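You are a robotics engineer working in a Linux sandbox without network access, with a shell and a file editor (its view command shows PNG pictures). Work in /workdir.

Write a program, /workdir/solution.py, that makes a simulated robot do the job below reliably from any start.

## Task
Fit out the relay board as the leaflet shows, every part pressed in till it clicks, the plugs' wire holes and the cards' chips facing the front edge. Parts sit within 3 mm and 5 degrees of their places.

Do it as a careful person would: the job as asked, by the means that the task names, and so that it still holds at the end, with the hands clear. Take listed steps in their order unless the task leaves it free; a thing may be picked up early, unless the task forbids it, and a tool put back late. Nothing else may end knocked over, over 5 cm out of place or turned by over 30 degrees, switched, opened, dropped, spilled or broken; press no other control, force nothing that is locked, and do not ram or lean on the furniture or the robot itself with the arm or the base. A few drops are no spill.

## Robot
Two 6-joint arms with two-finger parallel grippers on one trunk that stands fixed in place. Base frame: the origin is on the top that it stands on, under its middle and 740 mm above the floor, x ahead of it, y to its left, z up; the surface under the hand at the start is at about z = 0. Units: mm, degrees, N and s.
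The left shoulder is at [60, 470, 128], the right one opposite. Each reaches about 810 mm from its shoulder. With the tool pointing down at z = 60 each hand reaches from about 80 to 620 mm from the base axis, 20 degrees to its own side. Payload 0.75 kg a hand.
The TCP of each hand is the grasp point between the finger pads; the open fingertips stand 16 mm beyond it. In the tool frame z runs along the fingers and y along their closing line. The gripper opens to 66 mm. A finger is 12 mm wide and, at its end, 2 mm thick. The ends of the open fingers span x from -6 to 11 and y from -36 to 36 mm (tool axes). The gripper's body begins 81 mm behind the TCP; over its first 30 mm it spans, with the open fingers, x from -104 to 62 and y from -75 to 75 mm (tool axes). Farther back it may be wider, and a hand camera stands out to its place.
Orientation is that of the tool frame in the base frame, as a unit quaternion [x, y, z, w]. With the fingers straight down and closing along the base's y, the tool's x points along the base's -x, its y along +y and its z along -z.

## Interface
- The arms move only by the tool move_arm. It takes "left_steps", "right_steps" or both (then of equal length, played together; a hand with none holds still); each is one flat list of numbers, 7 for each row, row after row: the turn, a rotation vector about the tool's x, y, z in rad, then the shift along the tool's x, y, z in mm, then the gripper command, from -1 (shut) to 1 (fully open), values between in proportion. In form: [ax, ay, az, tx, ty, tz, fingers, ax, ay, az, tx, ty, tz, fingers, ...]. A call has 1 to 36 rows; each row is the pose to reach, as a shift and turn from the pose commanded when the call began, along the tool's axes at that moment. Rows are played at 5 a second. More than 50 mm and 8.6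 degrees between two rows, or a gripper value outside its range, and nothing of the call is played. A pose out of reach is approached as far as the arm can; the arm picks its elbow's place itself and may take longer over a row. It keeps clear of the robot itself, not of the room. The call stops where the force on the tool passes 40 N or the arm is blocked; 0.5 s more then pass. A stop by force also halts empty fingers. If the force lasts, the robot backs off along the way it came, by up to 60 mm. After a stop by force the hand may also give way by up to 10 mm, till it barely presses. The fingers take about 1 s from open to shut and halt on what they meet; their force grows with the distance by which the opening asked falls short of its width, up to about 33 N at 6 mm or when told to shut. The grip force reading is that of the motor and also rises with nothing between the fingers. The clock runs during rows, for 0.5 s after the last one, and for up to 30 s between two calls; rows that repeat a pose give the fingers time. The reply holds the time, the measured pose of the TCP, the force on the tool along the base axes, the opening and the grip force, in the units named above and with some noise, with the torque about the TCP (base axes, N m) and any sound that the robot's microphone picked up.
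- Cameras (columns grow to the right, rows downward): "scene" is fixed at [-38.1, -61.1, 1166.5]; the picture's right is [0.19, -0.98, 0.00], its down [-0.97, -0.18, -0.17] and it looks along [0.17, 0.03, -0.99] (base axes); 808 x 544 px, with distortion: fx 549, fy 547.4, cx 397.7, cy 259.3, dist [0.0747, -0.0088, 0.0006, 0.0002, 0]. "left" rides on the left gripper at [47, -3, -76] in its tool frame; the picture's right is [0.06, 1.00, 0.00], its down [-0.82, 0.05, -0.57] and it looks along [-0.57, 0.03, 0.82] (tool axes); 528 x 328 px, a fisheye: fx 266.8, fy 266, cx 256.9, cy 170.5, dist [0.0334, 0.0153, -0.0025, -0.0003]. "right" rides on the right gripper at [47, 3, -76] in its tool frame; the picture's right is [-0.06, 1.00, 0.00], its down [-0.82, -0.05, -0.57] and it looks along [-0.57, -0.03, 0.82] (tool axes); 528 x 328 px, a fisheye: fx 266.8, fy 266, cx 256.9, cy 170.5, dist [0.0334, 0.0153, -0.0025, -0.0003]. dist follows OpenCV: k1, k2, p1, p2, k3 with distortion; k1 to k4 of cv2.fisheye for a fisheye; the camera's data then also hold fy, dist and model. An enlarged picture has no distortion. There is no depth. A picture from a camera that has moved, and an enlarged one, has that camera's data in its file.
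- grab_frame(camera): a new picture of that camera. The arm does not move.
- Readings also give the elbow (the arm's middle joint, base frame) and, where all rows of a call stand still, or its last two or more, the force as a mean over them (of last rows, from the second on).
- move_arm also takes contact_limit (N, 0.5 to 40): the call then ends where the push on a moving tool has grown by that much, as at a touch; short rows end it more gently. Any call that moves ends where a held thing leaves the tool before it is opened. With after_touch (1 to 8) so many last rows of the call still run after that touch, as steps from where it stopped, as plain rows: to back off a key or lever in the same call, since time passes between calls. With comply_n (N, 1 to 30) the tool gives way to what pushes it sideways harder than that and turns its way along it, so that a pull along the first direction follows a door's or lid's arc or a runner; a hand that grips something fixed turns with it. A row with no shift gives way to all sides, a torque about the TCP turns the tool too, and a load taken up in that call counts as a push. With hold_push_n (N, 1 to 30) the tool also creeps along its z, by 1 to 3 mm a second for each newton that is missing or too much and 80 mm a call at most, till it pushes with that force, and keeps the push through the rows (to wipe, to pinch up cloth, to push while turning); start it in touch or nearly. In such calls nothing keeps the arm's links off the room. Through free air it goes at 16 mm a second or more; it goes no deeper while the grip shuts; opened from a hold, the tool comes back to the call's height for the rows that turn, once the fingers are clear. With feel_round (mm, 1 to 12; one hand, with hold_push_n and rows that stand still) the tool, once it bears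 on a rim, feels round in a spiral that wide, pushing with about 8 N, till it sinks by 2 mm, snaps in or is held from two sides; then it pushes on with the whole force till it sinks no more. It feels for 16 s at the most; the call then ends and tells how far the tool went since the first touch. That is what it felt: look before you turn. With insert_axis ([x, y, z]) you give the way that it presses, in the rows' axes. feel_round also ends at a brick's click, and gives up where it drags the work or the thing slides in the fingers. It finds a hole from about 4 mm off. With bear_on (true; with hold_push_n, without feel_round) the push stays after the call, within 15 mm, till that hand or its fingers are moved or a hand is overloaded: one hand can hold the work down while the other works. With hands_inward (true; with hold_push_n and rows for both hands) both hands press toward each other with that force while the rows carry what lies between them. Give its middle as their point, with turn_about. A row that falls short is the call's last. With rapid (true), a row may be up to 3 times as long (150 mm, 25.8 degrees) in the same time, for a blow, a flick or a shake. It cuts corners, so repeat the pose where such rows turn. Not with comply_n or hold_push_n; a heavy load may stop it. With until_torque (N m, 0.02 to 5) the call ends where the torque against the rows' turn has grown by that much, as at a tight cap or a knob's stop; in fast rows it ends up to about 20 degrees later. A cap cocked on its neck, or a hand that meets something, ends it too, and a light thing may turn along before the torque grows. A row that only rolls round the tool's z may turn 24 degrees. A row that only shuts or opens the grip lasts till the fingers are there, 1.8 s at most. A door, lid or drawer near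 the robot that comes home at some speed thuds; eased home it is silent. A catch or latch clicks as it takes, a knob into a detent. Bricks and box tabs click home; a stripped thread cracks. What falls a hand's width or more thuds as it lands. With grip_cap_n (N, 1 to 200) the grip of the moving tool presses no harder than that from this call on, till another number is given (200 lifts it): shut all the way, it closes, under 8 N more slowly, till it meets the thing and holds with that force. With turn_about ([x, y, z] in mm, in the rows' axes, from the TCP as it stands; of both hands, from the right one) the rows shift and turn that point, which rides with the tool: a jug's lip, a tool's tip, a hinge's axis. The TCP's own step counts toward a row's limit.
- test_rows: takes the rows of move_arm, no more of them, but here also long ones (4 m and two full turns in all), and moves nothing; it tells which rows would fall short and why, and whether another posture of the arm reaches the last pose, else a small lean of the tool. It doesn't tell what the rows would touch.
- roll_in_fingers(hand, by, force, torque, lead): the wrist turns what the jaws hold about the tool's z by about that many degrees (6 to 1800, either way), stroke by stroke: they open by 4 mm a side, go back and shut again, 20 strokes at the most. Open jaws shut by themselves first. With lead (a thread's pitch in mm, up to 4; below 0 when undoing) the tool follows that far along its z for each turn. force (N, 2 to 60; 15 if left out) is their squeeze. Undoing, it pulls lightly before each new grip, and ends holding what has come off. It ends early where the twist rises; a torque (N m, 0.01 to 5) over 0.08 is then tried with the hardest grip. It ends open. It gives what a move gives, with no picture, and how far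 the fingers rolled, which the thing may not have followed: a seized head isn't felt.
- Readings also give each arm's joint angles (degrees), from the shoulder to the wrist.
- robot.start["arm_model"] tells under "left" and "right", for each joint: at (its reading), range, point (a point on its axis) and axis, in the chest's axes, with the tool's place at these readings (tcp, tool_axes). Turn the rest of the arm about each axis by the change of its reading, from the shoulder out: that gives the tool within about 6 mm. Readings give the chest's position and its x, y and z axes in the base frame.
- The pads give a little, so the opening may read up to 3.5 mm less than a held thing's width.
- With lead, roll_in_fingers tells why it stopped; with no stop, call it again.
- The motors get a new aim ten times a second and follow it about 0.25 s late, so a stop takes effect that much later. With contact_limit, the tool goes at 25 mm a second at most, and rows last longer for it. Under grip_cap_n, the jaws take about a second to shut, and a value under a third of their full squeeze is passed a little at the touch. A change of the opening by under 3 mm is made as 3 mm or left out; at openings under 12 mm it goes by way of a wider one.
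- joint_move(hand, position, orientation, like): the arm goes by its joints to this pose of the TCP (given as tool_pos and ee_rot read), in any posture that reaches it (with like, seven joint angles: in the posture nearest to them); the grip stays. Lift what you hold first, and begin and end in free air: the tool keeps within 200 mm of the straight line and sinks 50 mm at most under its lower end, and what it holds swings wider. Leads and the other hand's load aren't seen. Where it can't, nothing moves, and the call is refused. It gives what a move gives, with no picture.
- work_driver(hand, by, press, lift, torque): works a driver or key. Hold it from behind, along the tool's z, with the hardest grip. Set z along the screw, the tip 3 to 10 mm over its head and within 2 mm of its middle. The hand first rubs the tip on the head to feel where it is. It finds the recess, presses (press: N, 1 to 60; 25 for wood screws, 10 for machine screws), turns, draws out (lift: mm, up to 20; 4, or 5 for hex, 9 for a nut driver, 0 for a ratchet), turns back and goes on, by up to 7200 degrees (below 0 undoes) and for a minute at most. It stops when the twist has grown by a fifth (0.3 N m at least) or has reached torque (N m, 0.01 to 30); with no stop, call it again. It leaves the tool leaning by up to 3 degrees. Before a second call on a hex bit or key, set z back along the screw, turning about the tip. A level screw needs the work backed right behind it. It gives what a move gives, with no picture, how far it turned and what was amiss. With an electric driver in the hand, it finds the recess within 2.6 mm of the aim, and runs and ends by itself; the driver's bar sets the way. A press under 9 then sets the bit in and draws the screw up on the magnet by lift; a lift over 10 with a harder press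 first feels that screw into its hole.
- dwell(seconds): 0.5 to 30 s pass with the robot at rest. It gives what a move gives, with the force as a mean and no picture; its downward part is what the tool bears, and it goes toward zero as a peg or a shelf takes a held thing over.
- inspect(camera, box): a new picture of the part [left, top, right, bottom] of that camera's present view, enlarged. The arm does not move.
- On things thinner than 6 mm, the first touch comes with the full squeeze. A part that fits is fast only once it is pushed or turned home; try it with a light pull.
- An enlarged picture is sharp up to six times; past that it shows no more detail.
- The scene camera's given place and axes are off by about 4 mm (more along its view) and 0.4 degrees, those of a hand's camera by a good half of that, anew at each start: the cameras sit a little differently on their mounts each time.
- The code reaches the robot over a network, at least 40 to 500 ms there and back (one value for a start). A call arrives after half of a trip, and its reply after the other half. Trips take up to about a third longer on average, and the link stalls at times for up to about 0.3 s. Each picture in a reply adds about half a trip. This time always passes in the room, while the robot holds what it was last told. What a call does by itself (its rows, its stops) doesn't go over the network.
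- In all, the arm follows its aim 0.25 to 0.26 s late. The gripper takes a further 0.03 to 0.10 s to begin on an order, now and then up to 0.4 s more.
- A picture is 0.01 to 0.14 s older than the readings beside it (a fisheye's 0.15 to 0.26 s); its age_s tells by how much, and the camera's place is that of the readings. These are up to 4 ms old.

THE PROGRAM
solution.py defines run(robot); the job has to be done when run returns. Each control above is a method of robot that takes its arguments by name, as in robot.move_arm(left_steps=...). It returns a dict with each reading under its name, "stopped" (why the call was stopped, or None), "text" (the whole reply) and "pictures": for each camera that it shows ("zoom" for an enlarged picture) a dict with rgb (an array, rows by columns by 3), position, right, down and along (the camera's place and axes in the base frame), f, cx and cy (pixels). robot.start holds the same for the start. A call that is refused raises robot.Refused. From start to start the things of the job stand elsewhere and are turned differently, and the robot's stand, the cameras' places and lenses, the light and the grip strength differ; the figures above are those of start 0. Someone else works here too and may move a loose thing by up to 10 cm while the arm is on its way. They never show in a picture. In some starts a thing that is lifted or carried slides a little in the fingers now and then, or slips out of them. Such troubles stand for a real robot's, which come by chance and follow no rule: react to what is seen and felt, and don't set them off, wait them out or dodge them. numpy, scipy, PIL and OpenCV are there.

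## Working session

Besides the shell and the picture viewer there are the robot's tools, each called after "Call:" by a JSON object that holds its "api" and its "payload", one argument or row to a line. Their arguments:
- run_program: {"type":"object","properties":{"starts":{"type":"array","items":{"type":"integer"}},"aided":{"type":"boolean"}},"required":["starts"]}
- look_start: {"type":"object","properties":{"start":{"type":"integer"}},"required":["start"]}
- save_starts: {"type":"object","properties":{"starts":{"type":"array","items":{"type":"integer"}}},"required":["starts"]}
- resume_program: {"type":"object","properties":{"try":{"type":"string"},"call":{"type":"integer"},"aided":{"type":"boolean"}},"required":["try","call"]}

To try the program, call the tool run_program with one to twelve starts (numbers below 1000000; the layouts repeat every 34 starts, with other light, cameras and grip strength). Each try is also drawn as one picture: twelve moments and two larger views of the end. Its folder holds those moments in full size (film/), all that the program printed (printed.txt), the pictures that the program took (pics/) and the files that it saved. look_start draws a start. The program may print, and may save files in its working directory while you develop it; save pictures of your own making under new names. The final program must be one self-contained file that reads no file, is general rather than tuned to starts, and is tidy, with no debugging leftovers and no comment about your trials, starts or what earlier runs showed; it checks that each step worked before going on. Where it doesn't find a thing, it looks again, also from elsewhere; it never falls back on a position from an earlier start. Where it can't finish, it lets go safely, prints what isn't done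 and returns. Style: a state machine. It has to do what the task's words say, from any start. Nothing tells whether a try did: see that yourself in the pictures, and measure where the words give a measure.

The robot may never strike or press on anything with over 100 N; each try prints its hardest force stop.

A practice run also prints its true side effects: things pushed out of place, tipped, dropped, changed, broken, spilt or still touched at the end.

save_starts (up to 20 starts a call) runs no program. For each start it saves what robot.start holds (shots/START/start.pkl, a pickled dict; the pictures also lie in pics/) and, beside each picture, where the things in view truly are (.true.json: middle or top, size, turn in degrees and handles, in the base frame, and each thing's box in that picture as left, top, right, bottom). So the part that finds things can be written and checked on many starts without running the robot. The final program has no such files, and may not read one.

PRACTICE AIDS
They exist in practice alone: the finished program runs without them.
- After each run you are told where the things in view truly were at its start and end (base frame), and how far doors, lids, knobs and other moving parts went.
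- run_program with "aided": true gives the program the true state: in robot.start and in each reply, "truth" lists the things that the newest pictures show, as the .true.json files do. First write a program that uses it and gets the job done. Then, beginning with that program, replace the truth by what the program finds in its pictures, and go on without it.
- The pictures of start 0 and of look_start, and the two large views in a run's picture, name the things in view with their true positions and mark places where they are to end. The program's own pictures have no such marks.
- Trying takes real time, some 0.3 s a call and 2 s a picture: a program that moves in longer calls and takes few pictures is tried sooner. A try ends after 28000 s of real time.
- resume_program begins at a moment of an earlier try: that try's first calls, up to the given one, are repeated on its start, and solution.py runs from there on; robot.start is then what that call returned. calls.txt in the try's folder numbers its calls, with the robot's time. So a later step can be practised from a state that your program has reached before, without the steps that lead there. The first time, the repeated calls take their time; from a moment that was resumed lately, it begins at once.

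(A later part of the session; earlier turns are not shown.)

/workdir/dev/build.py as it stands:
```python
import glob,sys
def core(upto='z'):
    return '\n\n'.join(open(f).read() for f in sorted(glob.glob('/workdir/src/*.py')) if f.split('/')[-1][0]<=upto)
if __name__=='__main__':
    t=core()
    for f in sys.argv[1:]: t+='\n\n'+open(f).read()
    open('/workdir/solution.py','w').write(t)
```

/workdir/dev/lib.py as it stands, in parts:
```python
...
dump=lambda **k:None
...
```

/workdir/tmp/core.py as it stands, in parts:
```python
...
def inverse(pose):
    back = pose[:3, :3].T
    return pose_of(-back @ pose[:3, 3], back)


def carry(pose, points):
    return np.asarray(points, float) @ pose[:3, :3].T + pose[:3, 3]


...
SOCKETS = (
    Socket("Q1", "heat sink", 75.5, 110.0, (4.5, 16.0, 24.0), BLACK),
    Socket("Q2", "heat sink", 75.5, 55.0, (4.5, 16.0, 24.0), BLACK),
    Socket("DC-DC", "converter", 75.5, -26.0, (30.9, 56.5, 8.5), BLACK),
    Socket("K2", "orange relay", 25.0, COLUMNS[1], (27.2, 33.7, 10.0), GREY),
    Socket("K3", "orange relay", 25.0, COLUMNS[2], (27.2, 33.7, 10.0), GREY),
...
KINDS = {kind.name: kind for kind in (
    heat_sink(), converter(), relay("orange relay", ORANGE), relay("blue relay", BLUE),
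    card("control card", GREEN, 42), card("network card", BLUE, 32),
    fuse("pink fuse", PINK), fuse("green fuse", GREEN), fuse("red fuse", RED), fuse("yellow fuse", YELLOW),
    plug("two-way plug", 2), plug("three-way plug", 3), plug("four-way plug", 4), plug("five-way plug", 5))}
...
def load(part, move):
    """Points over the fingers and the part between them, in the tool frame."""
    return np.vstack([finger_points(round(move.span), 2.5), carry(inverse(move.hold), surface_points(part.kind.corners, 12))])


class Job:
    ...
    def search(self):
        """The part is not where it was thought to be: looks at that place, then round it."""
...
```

View /workdir/tmp/a.png

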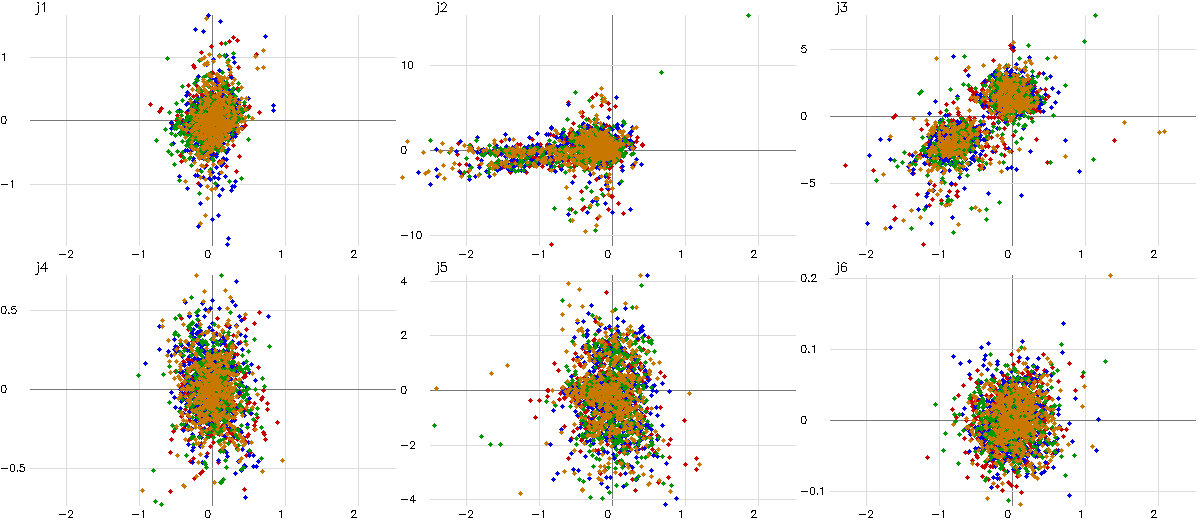

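```bash
cd /workdir/dev; cat > z11.py <<'E'
import sys,re,glob,collections,math
import numpy as np
rows=[]
for d in sorted(glob.glob('/workdir/runs/012_*')+glob.glob('/workdir/runs/010_*')):
    cur=None
    for l in open(d+'/log.txt'):
        l=l.replace('[ ','[')
        m=re.search(r'PLAN (\S+) .*(left|right) True \S+ \[[^\]]*\] \[([^\]]*)\] tilt \[\d+, (\d+)\]',l)
        if m:
            x,y,_=map(float,m[3].split());cur=dict(s=m[1],R=math.hypot(x-60,y-(470 if m[2]=='left' else -470)),tilt=int(m[4]),n=0,rim=0,rot=0,d=d[-2:]);rows.append(cur)
        m=re.search(r'press (rim|feel|bear|\d)[^\[]*\[([^\]]*)\]',l)
        if m and cur:
            v=[float(x) for x in m[2].split()];cur['rim']+=m[1]=='rim';cur['n']+=m[1]!='rim';cur['rot']=max(cur['rot'],math.hypot(v[3],v[4]))
        if 'MOUNTED' in l and cur:cur['ok']=cur['rim']==1
G=collections.defaultdict(list)
for r in rows:
    if r['rim']:G[(r['tilt'],min(int(r['R']//50*50),650))].append(r)
for k in sorted(G):
    g=G[k];print(k,len(g),'rot %.1f'%np.mean([r['rot'] for r in g]),'multi',[r['s'] for r in g if r['n']>1 and r.get('ok')],'FAIL',[r['s'] for r in g if not r.get('ok')])
E
python z11.py
cat > z12.py <<'E'
from lib import *
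H=pickle.load(open('../tmp/hovers.pkl','rb'))
key={'F1':'pink','F2':'green f','F3':'red','F4':'yellow','X1':'three','X2':'five','X3':'two','X4':'four','Q':'heat','DC':'conv','CO':'control','NE':'network','K1':'blue r','K4':'blue r','K2':'orange','K3':'orange'}
TB={'16':0,'17':100,'t1':0,'t3':-100,'19':100,'21':-100,'24':-100,'t6':0}
o={}
for h in H:
    n=h['hover']['socket'];so=next(s for s in SOCKETS if s.name==n);k=KINDS[so.takes]
    pred=carry(h['view']['tool']@inverse(h['hover']['hold']),k.middle)-carry(h['hover']['target'],k.middle)
    T=[t for t in h['r']['truth'] if key.get(n,key.get(n[:2],key.get(n[0]))) in t['name'] and t['centre'][2]>65]
    if not T:continue
    seat=np.array([307+so.x,TB[h['d'][-2:]]+1+so.y,25.5+k.size[2]/2])
    err=np.array(T[0]['centre'])-seat-pred;h['err']=err
    o.setdefault((h['d'][-2:],h['view']['h']),[]).append(f"{n[:2]}({err[0]:.1f},{err[1]:.1f},{err[2]:.0f})")
for k,v in o.items():print(*k,*v[:11])
pickle.dump(H,open('../tmp/hovers.pkl','wb'))
E
python z12.py
```

```text
(0, 300) 5 rot 0.7 multi [] FAIL []
(0, 350) 9 rot 1.0 multi ['K1'] FAIL []
(0, 400) 31 rot 1.1 multi ['Q1', 'K1', 'Q1', 'K4'] FAIL []
(0, 450) 34 rot 1.3 multi ['X4', 'K2', 'Q2', 'K2'] FAIL []
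(0, 500) 30 rot 1.7 multi ['X3', 'X1', 'X1', 'K3'] FAIL ['Q2']
(0, 550) 13 rot 1.8 multi [] FAIL ['DC-DC', 'X2']
(8, 350) 3 rot 1.5 multi ['X4'] FAIL []
(8, 400) 1 rot 0.6 multi [] FAIL []
(8, 450) 1 rot 0.3 multi [] FAIL []
(8, 550) 17 rot 1.8 multi [] FAIL []
(16, 300) 1 rot 0.3 multi [] FAIL []
(16, 400) 4 rot 0.7 multi [] FAIL []
(16, 550) 2 rot 3.1 multi [] FAIL ['K2']
(16, 600) 4 rot 3.3 multi ['X1', 'X1', 'X1'] FAIL []
(24, 500) 1 rot 3.9 multi [] FAIL []
(24, 600) 5 rot 3.5 multi ['K3'] FAIL []
(24, 650) 4 rot 5.1 multi [] FAIL ['F4']
t1 left Q1(-0.2,2.7,-0) Q1(0.1,2.1,-1) K2(0.2,1.5,0) K3(1.2,1.3,0) K1(-1.6,-0.2,-0) K4(0.8,1.6,0) F1(-0.5,0.4,0) F3(0.9,1.2,-0) F4(0.0,-0.3,-1) X1(-1.6,-1.5,0)
t1 right DC(0.5,-0.7,-0) CO(0.3,-0.7,-0) NE(1.2,-0.4,-1) NE(0.6,-0.4,-0) X2(-1.4,-0.0,0) X3(0.2,-0.8,-1) X4(0.6,-0.3,0)
16 left Q1(1.6,-1.1,-1) K2(-0.1,0.3,-0) K3(0.4,-0.4,-0) K1(0.8,-0.9,-0) K4(0.6,0.1,-1) F1(0.7,0.9,1) F2(0.2,-1.3,0) F3(0.6,0.7,0) F4(0.3,1.5,-0)
16 right DC(-0.8,0.3,-0) DC(-0.9,1.1,-1) DC(-0.3,1.4,-1) DC(-0.5,1.2,-1) CO(0.2,0.3,-1) NE(0.3,0.2,-1) X1(-2.0,-0.4,0) X2(-0.3,-0.5,1) X3(-1.1,-0.5,-1) X4(-0.1,-0.6,0)
17 left Q1(-0.4,0.7,-0) K2(0.0,-0.6,0) K3(0.5,-0.4,0) K1(0.0,0.8,-0) K4(-1.5,-0.4,-0) F1(-0.5,0.6,-0) F2(0.8,-0.6,-1) F3(0.3,-1.0,1) F4(-1.3,0.9,-0) X1(-0.6,1.3,1) X3(-0.4,-0.8,1)
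17 right DC(0.2,0.2,-1) CO(-0.3,-0.3,-2) NE(-0.7,-0.8,-1) X2(0.4,0.2,-1) X4(-1.1,-0.2,-0)
19 left Q2(0.1,1.1,-1) DC(0.2,1.5,-1) K2(0.6,0.7,-1) K2(0.1,-0.4,-0) K3(0.8,-0.4,0) K1(0.0,-0.9,-0) K4(-0.3,-0.8,-1) F1(1.3,-0.8,0) F2(0.2,-1.1,-0) F3(0.6,-1.1,0) F4(0.2,-1.0,-1)
19 right CO(-1.2,-0.1,-1) NE(-0.8,0.4,-0) X2(-0.2,1.1,0) X4(-1.3,0.6,0)
21 left Q1(0.2,0.2,-1) K2(1.1,0.3,-1) K3(-0.3,1.1,-7) K1(0.4,-0.0,-0) F1(0.8,1.4,-0) F2(0.2,1.4,0) F3(-0.5,1.2,-1) F4(1.7,-0.4,0)
21 right DC(-0.1,0.8,-1) K4(-0.3,0.9,-0) K4(-0.9,1.5,-0) CO(-0.1,1.4,-1) NE(0.1,0.5,-1) X1(-1.0,-0.3,-0) X2(-0.2,1.0,1) X3(0.0,0.4,0) X4(0.3,0.9,0)
24 right Q1(-0.5,-0.5,-1) DC(0.6,1.3,-0) K4(0.5,1.2,0) CO(0.5,0.8,0) NE(0.7,0.6,-1) F3(-0.2,0.2,1) F4(-0.1,-0.1,0) X1(-0.5,-1.0,-0) X2(-0.4,0.8,0) X3(0.2,0.6,0) X4(0.5,0.3,0)
24 left K2(0.8,-1.3,-1) K2(0.9,-1.5,-0) K2(0.5,-1.4,-1) K2(0.9,-1.2,-0) K3(-0.2,-0.1,-1) K1(0.4,-2.0,-1) F1(1.1,-0.5,-1) F2(-0.4,-0.8,-0)
t3 right DC(-0.4,0.9,-0) CO(0.6,0.3,-1) F3(0.4,0.8,-2) F4(0.2,0.1,-0) X1(-0.9,-0.4,1) X2(-0.1,-0.6,0) X3(0.1,0.4,0) X4(-0.0,-0.8,0)
t3 left K2(-0.1,0.3,-1) K3(1.5,-1.4,-0) K1(0.2,-1.3,-4) F1(0.1,-0.6,-0) F2(1.5,0.7,0) F4(0.9,0.3,-3) F4(0.8,1.5,17) F4(0.7,1.3,18)
t6 left Q1(-1.2,2.0,-1) Q1(-1.3,2.0,-1) K2(0.5,-0.9,-1) K3(0.5,1.0,-1) K1(-0.9,1.0,-1) K4(0.0,0.1,-0) F1(-1.8,0.5,-0) F2(-0.9,0.6,-0) F3(1.3,-0.6,-1) F4(2.3,-0.5,-0)
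t6 right DC(0.6,0.6,-0) CO(0.3,0.7,-0) NE(0.6,0.6,0) X1(-1.2,1.6,-1) X2(-0.0,-1.6,1) X2(-0.6,-1.4,1) X3(0.5,0.1,-0)
```

```bash
cd /workdir; wc -l src/*; cat src/d_arm.py
```

```text
   91 src/a_geometry.py
  179 src/b_pictures.py
  121 src/c_board.py
  310 src/d_arm.py
  309 src/e_parts.py
  175 src/f_room.py
  143 src/g_plan.py
  522 src/h_job.py
 1850 total
# ---------------------------------------------------------------- the arms

UPPER_ARM, FOREARM, HAND_LENGTH = (59.55, 0.0, 300.0), 300.0, 199.8
JOINT_RANGE = np.array([(-150, 150), (-100, 66), (14, 172), (-125, 125), (14, 121), (-170, 170)], float)
FULL_OPENING = 66.0
FINGERTIP = np.array([3.0, 0.0, 16.1])
HAND_BODY = (box((-104, -35), 50, (-135, -81)), box((30, 62), 32, (-105, -72)),
             box(50, 150, (-110, -62)), box(84, 90, (-235, -105)))
ERROR_SPREAD = (1, 1, 1, 3, 3, 3) + (2, 2, 3, 0.3, 0.3, 0.3) + (1, 1, 3, 0.2, 0.2, 0.2)
TIP_SHAPE = np.array([(-1.6, -0.1, 16.1), (8.4, -0.1, 16.1), (-1.6, 2.2, 16.1), (8.4, 2.2, 16.1),
                      (-7.8, 0.6, -13.9), (14.6, 0.6, -13.9), (-7.8, 14.2, -13.9), (14.6, 14.2, -13.9)])


def fingers(opening, margin=0.0, heights=(0, 30, 60, 85), across=(-1, 1), through=(0, 1)):
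    """Points round each of the two fingers in the tool frame, margin wider than they are."""
    one = FINGERTIP + np.array([(a * (5.6 + 0.33 * h + margin), opening / 2 + b * (2.0 + 0.42 * h + margin), -h)
                                for h in heights for a in across for b in through])
    return [one, one * [1, -1, 1]]


class Stopped(Exception):
    """A move ended early or could not be made."""


class Arm:
    """One arm, steered by its joint readings.

    errors holds the joints' zero errors, the camera mount's and the shoulder's. Each joint rests short of
    its command by a sag and, against the way it last moved, by friction; both are learnt as it goes."""

    def __init__(self, robot, name):
        self.robot, self.name = robot, name
        self.side = 1 if name == "left" else -1
        self.shoulder = shift(60, 470 * self.side, 128)
        self.errors, self.unstand = np.zeros(len(ERROR_SPREAD)), np.eye(4)
        self.take(robot.start)
        self.mount = inverse(self.read_pose) @ given_pose(robot.start["pictures"][name])
        self.lens = View(robot.start["pictures"][name], np.eye(4))
        self.command, self.aim, self.drag = self.read_pose, self.joints, np.zeros(6)
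        self.lags = np.array([(0, 0.2), (-0.4, 0.7), (0, 0.33), (0, 0.28), (0, 0.25), (0, 0.2)])
        self.doubts = np.tile(np.diag([0.1, 0.01]), (6, 1, 1))
        self.opening, self.sounds, self.barred = FULL_OPENING, [], []

    def take(self, reply):
        self.reply = reply
        rotation = Rotation.from_quat(reply[self.name + "_ee_rot"]).as_matrix()
        self.read_pose = pose_of(reply[self.name + "_tool_pos"], rotation)
        self.joints = self.joints_for(self.read_pose)
        self.width = float(reply[self.name + "_width"])
        self.push = float(reply[self.name + "_contact_force"][2])

    def forward(self, q):
        return (self.shoulder @ turn_z(q[0]) @ turn_y(q[1]) @ shift(*UPPER_ARM) @ turn_y(q[2] - 90)
                @ shift(FOREARM) @ turn_x(q[3]) @ turn_y(q[4]) @ turn_x(q[5]) @ shift(HAND_LENGTH) @ turn_y(90))

    def joints_for(self, pose):
        x, y, z = pose[:3, 3] - HAND_LENGTH * pose[:3, 2] - self.shoulder[:3, 3]
        upper, crank = math.hypot(*UPPER_ARM), math.atan2(UPPER_ARM[0], UPPER_ARM[2])
        cosine = (x * x + y * y + z * z - upper ** 2 - FOREARM ** 2) / (2 * upper * FOREARM)
        bend = math.acos(max(-1.0, min(1.0, cosine)))
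        lean = math.atan2(math.hypot(x, y), z) - math.atan2(FOREARM * math.sin(bend), upper + FOREARM * math.cos(bend))
        waist, shoulder, elbow = np.degrees([math.atan2(y, x), lean - crank, bend + crank])
        w = turn_y(90 - shoulder - elbow) @ turn_z(-waist) @ pose @ turn_y(-90)
        wrist = math.atan2(w[1, 0], -w[2, 0]), math.acos(max(-1.0, min(1.0, w[0, 0]))), math.atan2(w[0, 1], w[0, 2])
        return np.r_[waist, shoulder, elbow, np.degrees(wrist)]

    def stand(self, errors):
        """What the shoulder's error does to a pose."""
        return self.shoulder @ nudge(errors[12:]) @ inverse(self.shoulder)

    def true_pose(self, q, errors=None):
        errors = self.errors if errors is None else errors
        return self.stand(errors) @ self.forward(q + errors[:6])

    def camera_pose(self, q, errors=None):
        errors = self.errors if errors is None else errors
        return self.true_pose(q, errors) @ self.mount @ nudge(errors[6:12])

    @property
    def pose(self):
        return self.true_pose(self.joints)

    def solve(self, pose, spare=2.0):
        """The joint readings at which the tool truly has this pose, or None with less than spare to their ends."""
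        q = self.joints_for(self.unstand @ pose) - self.errors[:6]
        return q if ((q > JOINT_RANGE[:, 0] + spare) & (q < JOINT_RANGE[:, 1] - spare)).all() else None

    def lag_factors(self):
        """What each joint's sag and friction count for at present; the shoulder's grow with its load."""
        factors = np.c_[np.ones(6), self.drag]
        factors[1] *= gap(self.forward(self.aim), self.shoulder) / 500
        return factors

    def learn(self):
        """Corrects the lags by where the arm has come to rest in free air."""
        for joint, factors in enumerate(self.lag_factors()):
            doubt = self.doubts[joint] + np.diag([0.003, 0.0005])
            gain = doubt @ factors / (factors @ doubt @ factors + 0.001 + 0.1 * (1 - abs(self.drag[joint])))
            self.lags[joint] += gain * np.clip(self.aim[joint] - self.joints[joint], -1, 1)
            self.doubts[joint] = doubt - np.outer(gain, factors @ doubt)
        self.lags = self.lags.clip((-2, 0.05), (2, 1.2))

    def command_for(self, q):
        return self.forward(q + (self.lags * self.lag_factors()).sum(1))

    def rows(self, steps):
        grip = 2 * self.opening / FULL_OPENING - 1
        return {self.name + "_steps": [float(v) for step in steps for v in (*np.radians(step[3:]), *step[:3], grip)]}

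    def send(self, steps, **options):
        """One call of rows; gives why it stopped, after which the command is the measured pose."""
        self.take(self.robot.move_arm(**self.rows(steps), **options))
        self.sounds += re.findall("snap|pop", " ".join(re.findall("heard:.*", self.reply["text"])))
        if self.reply["stopped"]:
            self.command, self.aim, self.drag = self.read_pose, self.joints, np.zeros(6)
        return self.reply["stopped"]

    @property
    def latched(self):
        return self.sounds[-1:] == ["snap"]

    def passes(self, path, onward):
        """Whether the robot lets the arm take this path and the short one after it."""
        picks = np.unique(np.linspace(0, len(path) - 1, 36 - len(onward)).round().astype(int))
        steps = [step_of(inverse(self.command) @ self.forward(q)) for q in [path[i] for i in picks] + onward]
        try:
            reply = self.robot.test_rows(**self.rows(steps))
        except self.robot.Refused:
            return False
        note('test', len(path), reply['text'][-160:]) if 'short' in reply['text'] else 0
        return "fall short" not in reply["text"]

    def play(self, path, opening=None):
        """Runs through joint readings, one row each."""
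        self.opening = self.opening if opening is None else min(opening, FULL_OPENING)
        commands = []
        for q in path:
            self.drag = np.clip(self.drag + (q - self.aim) / 0.15, -1, 1)
            self.doubts[:, 0, 0] += 0.001 * np.abs(q - self.aim).max()
            self.aim = q
            last = commands[-1] if commands else self.command
            step = step_of(inverse(last) @ self.command_for(q))
            count = int(max(np.linalg.norm(step[:3]) / 49, np.linalg.norm(step[3:]) / 8.5)) + 1
            commands += [last @ nudge(step * (k + 1) / count) for k in range(count)]
        for first in range(0, len(commands), 36):
            batch = commands[first:first + 36]
            if self.send([step_of(inverse(self.command) @ command) for command in batch]):
                raise Stopped(self.reply["stopped"])
            if "out of reach" in self.reply["text"]:
                self.lose_track()
                raise Stopped("the arm fell short")
            self.command = batch[-1]

    def lose_track(self):
        """Takes the command to be that which would hold the arm where it is."""
        self.aim, self.drag = self.joints, np.zeros(6)
        self.command = self.command_for(self.joints)

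    def glide(self, path, opening=None):
        """Runs a path through free air, eases out at its end and lets the arm come to rest."""
        before, end = ([self.aim] + path)[-2:]
        self.play(path[:-1] + [end + share * (before - end) for share in (0.45, 0.17, 0.04, 0, 0, 0)], opening)
        self.learn()

    def straight(self, poses, pace=40.0):
        """The path straight through these poses, at up to pace mm a row."""
        path = [self.aim]
        for pose in poses:
            end = self.solve(pose, 0)
            leg = None if end is None else self.line(path[-1], end, pace)
            if leg is None:
                raise Stopped("out of reach")
            path += leg
        return path[1:]

    def feel_in(self, width):
        """Feels round for the hole under what the hand holds, and pushes that down into it."""
        down = [float(v) for v in -self.pose[2, :3]]
        if not self.send(np.zeros((10, 6)), hold_push_n=30, feel_round=width, insert_axis=down):
            self.lose_track()
            self.bear_down(4)

    def bear_down(self, force):
        """Pushes slowly straight down till the push has grown by this much; tells whether it did."""
        steps = [np.r_[-depth * self.pose[2, :3], 0, 0, 0] for depth in np.arange(2, force + 16, 2)]
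        if self.send(steps, contact_limit=force):
            return True
        self.command = self.command @ nudge(steps[-1])
        self.aim = self.joints
        return False

    def anchor(self):
        """Gives the arm its command outright, so that later steps start from a known one."""
        command = self.command_for(self.aim)
        try:
            self.take(self.robot.joint_move(hand=self.name, position=command[:3, 3].tolist(),
                                            orientation=Rotation.from_matrix(command[:3, :3]).as_quat().tolist(),
                                            like=list(self.reply[self.name + "_joint angles"])))
            self.command = command
        except self.robot.Refused:
            pass

    def line(self, start, end, pace=40.0):
        """Joint readings along the straight way between two of them, or None if it leaves the arm's reach."""
        a, b = self.true_pose(start), self.true_pose(end)
        swing = np.linalg.norm(step_of(inverse(a) @ b)[3:])
        swing = max(swing, abs(end[5] - start[5] - end[0] + start[0]))
        count = int(max(np.linalg.norm(b[:3, 3] - a[:3, 3]) / pace, swing / 7.0)) + 1
        path = []
        for share in np.arange(1, count) / count:
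            pose = self.true_pose(start + share * (end - start))
            pose[:3, 3] = a[:3, 3] + share * (b[:3, 3] - a[:3, 3])
            path.append(self.solve(pose, 1))
        if any(q is None for q in path):
            return None
        path.append(end)
        return path if np.abs(np.diff([start] + path, axis=0)).max() < 30 else None

    def swing(self, start, end, pace=40.0):
        """Joint readings on the way between two of them with all joints turning evenly."""
        poses = [self.forward(q) for q in np.linspace(start, end, 5)]
        steps = np.array([step_of(inverse(a) @ b) for a, b in zip(poses, poses[1:])])
        rows = np.maximum(np.linalg.norm(steps[:, :3], axis=1) / pace, np.linalg.norm(steps[:, 3:], axis=1) / 7.0)
        return list(np.linspace(start, end, int(max(4 * rows.max(), np.abs(end - start).max() / 10)) + 2)[1:])

    def raised(self, q, height, reach=(0, 1000)):
        """The posture with the tool at least this high, drawn in or out as far as that needs."""
        pose = self.true_pose(q)
        outward = (pose - self.shoulder)[:2, 3]
        radius = np.linalg.norm(outward)
        wanted = float(np.clip(radius, *reach))
        if pose[2, 3] >= height and wanted == radius:
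            return q
        for change in (0, -10, 10, -25, 25, -50, 50, -90):
            moved = outward * ((wanted + change) / radius - 1)
            found = self.solve(shift(*moved, max(height - pose[2, 3], 0)) @ pose)
            if found is not None:
                return found
        return None

    def look_at(self, corners, border=6):
        """An enlarged picture of these points."""
        self.lens.pose = self.camera_pose(self.joints)
        pixels = self.lens.project(corners)
        return self.look((pixels.min(0) + pixels.max(0)) / 2, max(np.ptp(pixels, axis=0).max() / 2 + border, 44))

    def look(self, middle=None, half=None):
        """A picture of the hand camera at rest: all of it, or the square of this half size about a pixel."""
        for _ in range(3):
            if middle is None:
                picture = self.robot.grab_frame(camera=self.name)["pictures"][self.name]
            else:
                half = int(min(half, 163))
                u, v = np.clip(middle, half, (527 - half, 327 - half)).astype(int)
                square = [int(u - half), int(v - half), int(u + half), int(v + half)]
                picture = self.robot.inspect(camera=self.name, box=square)["pictures"]["zoom"]
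            lens = given_pose(picture)
            before, self.joints = self.forward(self.joints), self.joints_for(lens @ inverse(self.mount))
            if np.linalg.norm((self.forward(self.joints) - before)[:3, 3]) < 0.6:
                break
        tool = self.pose
        blinds = [carry(tool @ shift(z=1), finger) for finger in fingers(self.width - 1, 1.0)]
        view = View(picture, self.camera_pose(self.joints), blinds)
        view.joints, view.tool = self.joints, tool
        return view


def facing(point, yaw, tilt, back=0.0):
    """The tool pose that points at a place from back mm away; a tilt below zero lowers the camera's side."""
    return shift(*point) @ turn_z(yaw) @ turn_y(tilt) @ DOWN @ shift(z=-back)


def measure_fingertips(view, opening):
    """The edges of both fingertips, in the tool frame, or None where they do not fit."""
    one = TIP_SHAPE + [0, opening / 2, 0]
    tips = [Solid(one, BLACK), Solid(one * [1, -1, 1], BLACK)]
    view.blind[:] = 0

    def find(pose, reach):
        points, normals, colours = view.outline(tips, pose, 6)
        low = points[:, 2] > -8
        return view.seek(points[low], normals[low], pose, reach, colours[low])

    pose, fit = fit_edges(view, find, lambda x: view.tool @ shift(*x), (3, 3, 4), (24, 14, 8, 4, 3))
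    note('tips', fit, step_of(inverse(view.tool) @ pose))
    return find(pose, 3) if fit > 0.6 else None


def calibrate(arms, board, sights):
    """Fits the arms' errors and the board's pose to the pictures of the board and of the fingertips."""
    count = len(ERROR_SPREAD)

    def unpack(x):
        return (shift(x[0], x[1], BOARD_TOP) @ turn_z(x[2]),
                {arm: x[3 + i * count:3 + (i + 1) * count] for i, arm in enumerate(arms)})

    def misses(x):
        pose, errors = unpack(x)
        for arm, view, _, _ in sights:
            view.pose = arm.camera_pose(view.joints, errors[arm])
        return np.concatenate([edges.misses(view, arm.true_pose(view.joints, errors[arm]) if on_hand else pose)
                               for arm, view, edges, on_hand in sights])

    x = np.r_[board[:2, 3], heading(board[:, 0]), np.concatenate([arm.errors for arm in arms])]
    for noise in (10.0, 1.5):
        x = robust_fit(misses, (1e4, 1e4, 1e3) + ERROR_SPREAD * len(arms), noise, x, 2)
    board, errors = unpack(x)
    for arm in arms:
        arm.errors, arm.unstand = errors[arm], inverse(arm.stand(errors[arm]))
    return board, float(np.median(np.abs(misses(x))))
```

```bash
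cd /workdir; cat src/g_plan.py src/f_room.py
```

```text
# ---------------------------------------------------------------- planning

STAND_OFF, LIFT = 76.0, 62.0
STEEPEST = math.cos(math.radians(58))
SMALL_TILTS, LARGE_TILTS = (0, -8, 8, -16, 16, -24, 24), (-55, -51, -42, -33, 31, 36, 39)


@dataclass
class Move:
    """Which arm takes a part, by which hold (the tool's pose in the part's frame), and where it puts it."""
    arm: Arm
    hold: np.ndarray
    span: float
    cost: float
    target: np.ndarray = None
    inserts: bool = False
    misses: int = 0


def holds(part, tilts):
    """The holds on a resting part: closing along each of its level axes, tilted about that axis."""
    kind, body = part.kind, carry(part.pose, part.kind.body)
    lying_card = kind.lean != 90 and not part.upright
    centre = carry(part.pose, UP * 18) if lying_card else (body.min(0) + body.max(0)) / 2
    if not lying_card:
        centre[:2] = carry(part.pose, (kind.body.min(0) + kind.body.max(0)) / 2)[:2]
    top = centre[2] + 1 if lying_card else body[:, 2].max()
    for axis, span in enumerate(np.ptp(kind.body, axis=0)):
        if abs(part.pose[2, axis]) > 0.15 or kind.grips[axis] is None:
            continue
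        if axis == 2:
            centre[:2], span = part.middle[:2], kind.size[2]
        for turn, tilt in itertools.product((-90, 90), tilts):
            slant = math.radians(tilt)
            tip = max(top - kind.bite, 0.3 if lying_card else 2.0) + 5.6 * abs(math.sin(slant))
            middle = (top + tip) / 2
            tool = facing((*centre[:2], middle), heading(part.pose[:, axis]) + turn, tilt, (tip - middle) / math.cos(slant))
            yield inverse(part.pose) @ tool @ shift(*-FINGERTIP), span, abs(tilt) / 12 + kind.grips[axis]


def suits(hold, rest):
    """Whether a part in this hold can be put on a bare table in this rest."""
    tool = rest @ hold
    return tool[2, 2] < -STEEPEST and abs(tool[2, 1]) < 0.12 and carry(tool, BODY_POINTS)[:, 2].min() > 8


class Planner:
    """Finds the next move that brings a part nearer to its socket."""

    def __init__(self, arms, room, part, seat, rng):
        self.arms, self.room, self.part, self.rng = arms, room, part, rng
        kind = part.kind
        self.fits = []
        for hold, span, cost in holds(Part(kind, kind.rests[0]), SMALL_TILTS):
            cost += 8 * (kind.shade == DARK and abs(hold[0, 1]) > 0.5)
            for arm, target in itertools.product(arms, [seat] + [seat @ turn_z(180)] * (not kind.keyed)):
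                effort = self.effort(arm, target @ hold, span)
                if effort is not None:
                    self.fits.append(Move(arm, hold, span, cost + 2 * effort, target, True))
        self.fits.sort(key=lambda move: move.cost)

    def effort(self, arm, tool, span):
        """How awkward it is to grip or let go at this pose, or None where it cannot be done."""
        q = arm.solve(tool, 5)
        if q is None or any(np.abs(q - barred).max() < 3 for barred in arm.barred):
            return None
        finger_gap = self.room.grip_gap(tool, span)
        if finger_gap is None:
            return None
        for away, opening in ((shift(z=LIFT) @ tool, round(span)), (tool @ shift(z=-STAND_OFF), FULL_OPENING)):
            if (arm.solve(away, 4) is None or self.room.over(carry(away, finger_points(opening, 2.5))) < 3
                    or self.room.over(carry(away, BODY_POINTS), 8) < 5):
                return None
        cramped = np.maximum(20 - np.minimum(q - JOINT_RANGE[:, 0], JOINT_RANGE[:, 1] - q), 0).sum() / 15
        close = np.clip(18 - self.room.over(carry(tool, BODY_POINTS), 16), 0, 20) / 4
        return cramped + close + max(50 - q[2], 0) / 10 + (6 - finger_gap) * 1.5

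    def insertion(self, part):
        """The best move from this pose straight into the socket, or None."""
        best = None
        for move in self.fits if part.upright else ():
            if best is not None and move.cost >= best.cost:
                break
            effort = self.effort(move.arm, part.pose @ move.hold, move.span)
            if effort is not None and (best is None or move.cost + effort < best.cost):
                best = replace(move, cost=move.cost + effort)
        return best

    def pickups(self, part, tilts):
        for (hold, span, cost), arm in itertools.product(holds(part, tilts), self.arms):
            effort = self.effort(arm, part.pose @ hold, span)
            if effort is not None:
                yield Move(arm, hold, span, cost + effort)

    def righting(self, part):
        """A hold by which a lying part could be stood up from this pose, or None."""
        steep = [move for move in self.pickups(part, LARGE_TILTS) if suits(move.hold, part.kind.rests[0])]
        return min(steep, key=lambda move: move.cost, default=None)

    def spots(self, arm, onward):
        """Free places that the arm can reach, and one of the onward arms too; the handiest first."""
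        grid = level_grid((60, 440), (-480, 481), 0, 20).reshape(-1, 3).astype(float)
        space = self.room.CELL * cv2.distanceTransform((self.room.heights == 0).astype(np.uint8), cv2.DIST_L2, 3)
        space = self.room.at(space, grid)
        reaches = [np.min([np.linalg.norm((grid - a.shoulder[:3, 3])[:, :2], axis=1) for a in arms], 0)
                   for arms in ([arm], onward)]
        cost = (np.maximum(75 - space, 0) / 20 + np.linalg.norm(grid - self.part.middle, axis=1) / 250
                + sum(np.maximum(abs(reach - 350) - 110, 0) / 50 for reach in reaches) + self.rng.random(len(grid)))
        usable = (space > np.linalg.norm(self.part.kind.size[:2]) / 2 + 8) & (np.max(reaches, 0) < 690)
        return grid[usable][np.argsort(cost[usable])][:70]

    def staging(self, pickups, rests, onward, then):
        """The best of the pickups that sets the part down in one of these rests where then finds a next move."""
        found = []
        for arm in self.arms:
            ways = [(move, rest) for move in pickups for rest in rests if move.arm is arm and suits(move.hold, rest)]
            ways = sorted(ways, key=lambda way: way[0].cost)[:10]
            for rank, spot in enumerate(self.spots(arm, onward) if ways else ()):
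                if len(found) >= 12:
                    break
                for yaw, (move, rest) in itertools.product(np.arange(0, 360, 30) + 30 * self.rng.random(), ways):
                    target = shift(*spot) @ turn_z(yaw) @ rest
                    effort = self.effort(arm, target @ move.hold, move.span)
                    following = None if effort is None else then(Part(self.part.kind, target))
                    if following is not None:
                        found.append(replace(move, cost=move.cost + effort + following.cost + rank / 20, target=target))
        return min(found, key=lambda move: move.cost, default=None)

    def plain_pickup(self, part):
        return min(self.pickups(part, (0,)), key=lambda move: move.cost, default=None)

    def carry_on(self, pickups=None):
        """The best move that puts the part down again, by one of these ways of picking it up or by any."""
        pickups = pickups or list(self.pickups(self.part, SMALL_TILTS + LARGE_TILTS))
        rests = self.part.kind.rests
        inserters = [arm for arm in self.arms if any(move.arm is arm for move in self.fits)] or self.arms
        return (self.staging(pickups, rests[:1], inserters, self.insertion)
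                or (None if self.part.upright else self.staging(pickups, rests[:1], self.arms, self.plain_pickup)
                    or self.staging(pickups, rests[1:], self.arms, self.righting))
                or self.staging(pickups, rests, self.arms, self.plain_pickup))

    def next_move(self):
        return self.insertion(self.part) or self.carry_on()
# ---------------------------------------------------------------- what stands in the way

LEAFLET_WIDTH, LEAFLET_LENGTH = 424.0, 325.0
TALLEST_PART = 46.0


def leaflet_points(pose, us, ws):
    """Points of the leaning sheet, u to the left along its foot and w up its slope."""
    u, w = np.meshgrid(us, ws)
    return carry(pose, np.dstack([w * 0.5, u, w * 0.866]))


def find_leaflet(view):
    """The pose of the leaflet's foot, found by its two rows of green pictures, and how well they match."""
    us, ws = np.arange(-440.0, 441, 5), np.arange(0.0, 235, 5)
    u, w = np.meshgrid(us[abs(us) <= 230], ws)
    model = np.zeros(u.shape, np.float32)
    for row, inks in ((68, (0.5, 0.5, 0.8, 1.0)), (196, (1.0, 0.6, 0.6, 0.7))):
        for column, ink in zip((154, 52, -50, -152), inks):
            model[(abs(u - column) < 36) & (abs(w - row) < 20)] = ink
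    model = cv2.GaussianBlur(model, (0, 0), 1.0)
    best = (None, -1.0)
    for x, yaw in itertools.product(range(370, 620, 7), range(-15, 16, 3)):
        points = leaflet_points(shift(x) @ turn_z(yaw), us, ws)
        features = tint(view.resample(points))
        green = features[..., 1] - features[..., 0]
        green = (green - np.median(green)).clip(0, 0.15) * view.shows(points)
        scores = cv2.matchTemplate(green, model, cv2.TM_CCOEFF_NORMED)[0]
        if scores.max() > best[1]:
            best = (shift(x) @ turn_z(yaw) @ shift(y=us[scores.argmax()] + 230), scores.max())
    return best


def surface_points(corners, spacing):
    """Points all over the box round these corners."""
    low, high = corners.min(0), corners.max(0)
    axes = [np.linspace(a, b, int((b - a) / spacing) + 2) for a, b in zip(low, high)]
    points = np.array(list(itertools.product(*axes)))
    return points[((points == low) | (points == high)).any(1)]


BODY_POINTS = np.vstack([surface_points(corners, 14) for corners in HAND_BODY[:3]] + [surface_points(HAND_BODY[3], 28)])


@functools.lru_cache(None)
def finger_points(opening, margin):
    return np.vstack(fingers(opening, margin, (0, 5, 10, 16, 23, 31, 40, 50, 60, 70), (-1, -0.35, 0.35, 1), (0, 0.5, 1)))


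class Room:
    """A map of the height of everything on the table."""
    CELL, XS, YS = 2.0, (-200, 800), (-850, 850)

    def __init__(self, heights=None):
        self.heights = np.zeros((500, 850), np.float32) if heights is None else heights.copy()
        self.widened = {}

    def cells(self, points):
        return (points[..., :2] - (self.XS[0], self.YS[0])) / self.CELL

    def add(self, corners):
        """Stands a prism on the table, as wide and as high as these corners."""
        ring = cv2.convexHull(np.rint(self.cells(corners)[:, ::-1] * 8).astype(np.int32))
        mask = cv2.fillConvexPoly(np.zeros(self.heights.shape, np.uint8), ring, 1, shift=3) > 0
        self.heights[mask] = np.maximum(self.heights[mask], corners[:, 2].max())
        self.widened = {}

    def at(self, chart, points):
        rows, columns = np.moveaxis(np.rint(self.cells(points)).astype(int), -1, 0)
        return chart[rows.clip(0, 499), columns.clip(0, 849)]

    def over(self, points, radius=0):
        """How far the lowest of the points lies above all that stands within a radius of it."""
        if radius not in self.widened:
            size = 2 * int(radius / self.CELL) + 1
            self.widened[radius] = cv2.dilate(self.heights, cv2.getStructuringElement(cv2.MORPH_ELLIPSE, (size, size)))
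        return (points[..., 2] - self.at(self.widened[radius], points)).min()

    def free(self, tool, points, side=14, below=10):
        """Whether the hand's body and these points of the hand have that much air at this pose."""
        return all(self.over(carry(tool, some), side) >= below for some in (points, BODY_POINTS))

    def grip_gap(self, tool, span):
        """How far each finger may stand off a part this wide as the hand goes in or out, or None."""
        poses = (tool, tool @ shift(z=-20), tool @ shift(z=-45), shift(z=20) @ tool)
        for gap, margin in ((6.0, 2.5), (4.0, 1.5), (2.5, 0.5)):
            points = finger_points(round(min(span + 2 * gap, FULL_OPENING)), margin)
            if all(self.over(carry(pose, points)) > -2 for pose in poses):
                return gap if all(self.over(carry(pose, BODY_POINTS), 8) >= 5 for pose in poses) else None
        return None

    def routes(self, arm, start, goal, points):
        """Clear ways between two postures: first the straight and low ones, then ways round."""
        ends = [arm.true_pose(q) for q in (start, goal)]

        def clear(pose):
            return (self.free(pose, points) or any(near(pose, end) for end in ends)
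                    or min(gap(pose, end) for end in ends) < 60 and self.free(pose, points, 6, 5))

        def leg(join, a, b):
            fine = [] if a is b else join(a, b, 20)
            if not fine:
                return fine
            coarse_first = fine[len(fine) // 2::4] + fine
            return join(a, b) if all(clear(arm.true_pose(q)) for q in coarse_first) else None

        levels = []
        for height in (0, 110, 140, 190, 250, 310):
            a, b = arm.raised(start, height), arm.raised(goal, height)
            if a is None or b is None or levels and a is levels[-1][1] and b is levels[-1][2]:
                continue
            up, down = leg(arm.line, start, a), leg(arm.line, b, goal)
            if up is not None and down is not None:
                levels.append((up, a, b, down))
                for join in (arm.line, arm.swing):
                    across = leg(join, a, b)
                    if across is not None:
                        yield up + across + down or [goal]
        rng = np.random.default_rng(0)
        for attempt in range(150 * bool(levels)):
            up, a, b, down = levels[attempt % len(levels)]
            via = a + (b - a) * rng.uniform(0.2, 0.8) + rng.normal(0, (12, 15, 15, 15, 15, 25)) * (0.5 + attempt / 100)
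            via = via.clip(JOINT_RANGE[:, 0] + 5, JOINT_RANGE[:, 1] - 5)
            if arm.true_pose(via)[2, 2] < -0.5 and self.free(arm.true_pose(via), points):
                out = leg(arm.swing, a, via)
                back = out and leg(arm.swing, via, b)
                if back:
                    yield up + out + back + down


def near(pose, end):
    """Whether a pose is that of a route's end, or no more than a rise from it."""
    return gap(pose, end) < 12 and pose[2, 3] > end[2, 3] - 1 and np.abs(pose - end)[:3, :3].max() < 0.06


def column(x, y, radius, height, sides=16):
    return np.array([(x + radius * math.cos(a), y + radius * math.sin(a), z)
                     for a in (np.arange(sides) + 0.5) * 2 * math.pi / sides for z in (0, height)])


ROBOT_BODY = [column(-10, 0, 28, 900), column(0, 0, 50, 55), column(0, 0, 34, 105)] + [
    corners for y in (470, -470) for corners in (column(60, y, 109, 13, 8), column(60, y, 74, 105), column(60, y, 55, 200),
                                                 box((-145, -20), (y - 53, y + 53), (0, 115)))]


class Survey:
    """What a wide picture shows of the table: spots where parts may lie, and tall things behind them."""
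    CELL = 1.5

    def __init__(self, view, hidden, beyond):
        for corners in hidden:
            view.paint(view.blind, corners, 1)
        self.eye = view.pose[:3, 3]
        (x, y), radius = self.eye[:2].clip((0, -660), (640, 660)), 1.4 * self.eye[2]
        grid = level_grid((max(x - radius, -40), min(x + radius, 680)), (max(y - radius, -700), min(y + radius, 700)),
                          11.0, self.CELL)
        shown = view.shows(grid) & (np.hypot(grid[..., 0] - x, grid[..., 1] - y) < radius)
        rgb = view.resample(grid) * shown[..., None]
        shade_of = shades(rgb)
        self.spots = []
        for shade in set(SHADE.values()):
            if shade == PLAIN:
                mask = lettering(rgb, 2.0, 0.25) & (cv2.erode(shown.astype(np.uint8), np.ones((7, 7))) > 0)
                mask &= cv2.blur((shade_of > PLAIN).astype(np.float32), (15, 15)) < 0.15
            else:
                mask = (shade_of == shade) & shown
            for cells in patches(mask, 3):
                area, length = len(cells) * self.CELL ** 2, np.ptp(cells, axis=0).max() * self.CELL
                if (300 if shade == DARK else 70) < area < 4000 and length < 95:
                    self.spots.append((shade, grid[tuple(cells.T)].mean(0, float), self.eye))
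        level = cv2.blur(rgb.mean(2), (5, 5))
        table = np.percentile(level[shown], 60) if shown.any() else 0
        dark = ((level < 0.7 * table) & shown & (grid[..., 0] > beyond)).astype(np.uint8)
        dark = cv2.morphologyEx(dark, cv2.MORPH_OPEN, np.ones((31, 31)), borderValue=0)
        self.tall = [grid[tuple(cells[::7].T)] * [1, 1, 0] + [0, 0, 130] for cells in patches(dark, 1)]
```

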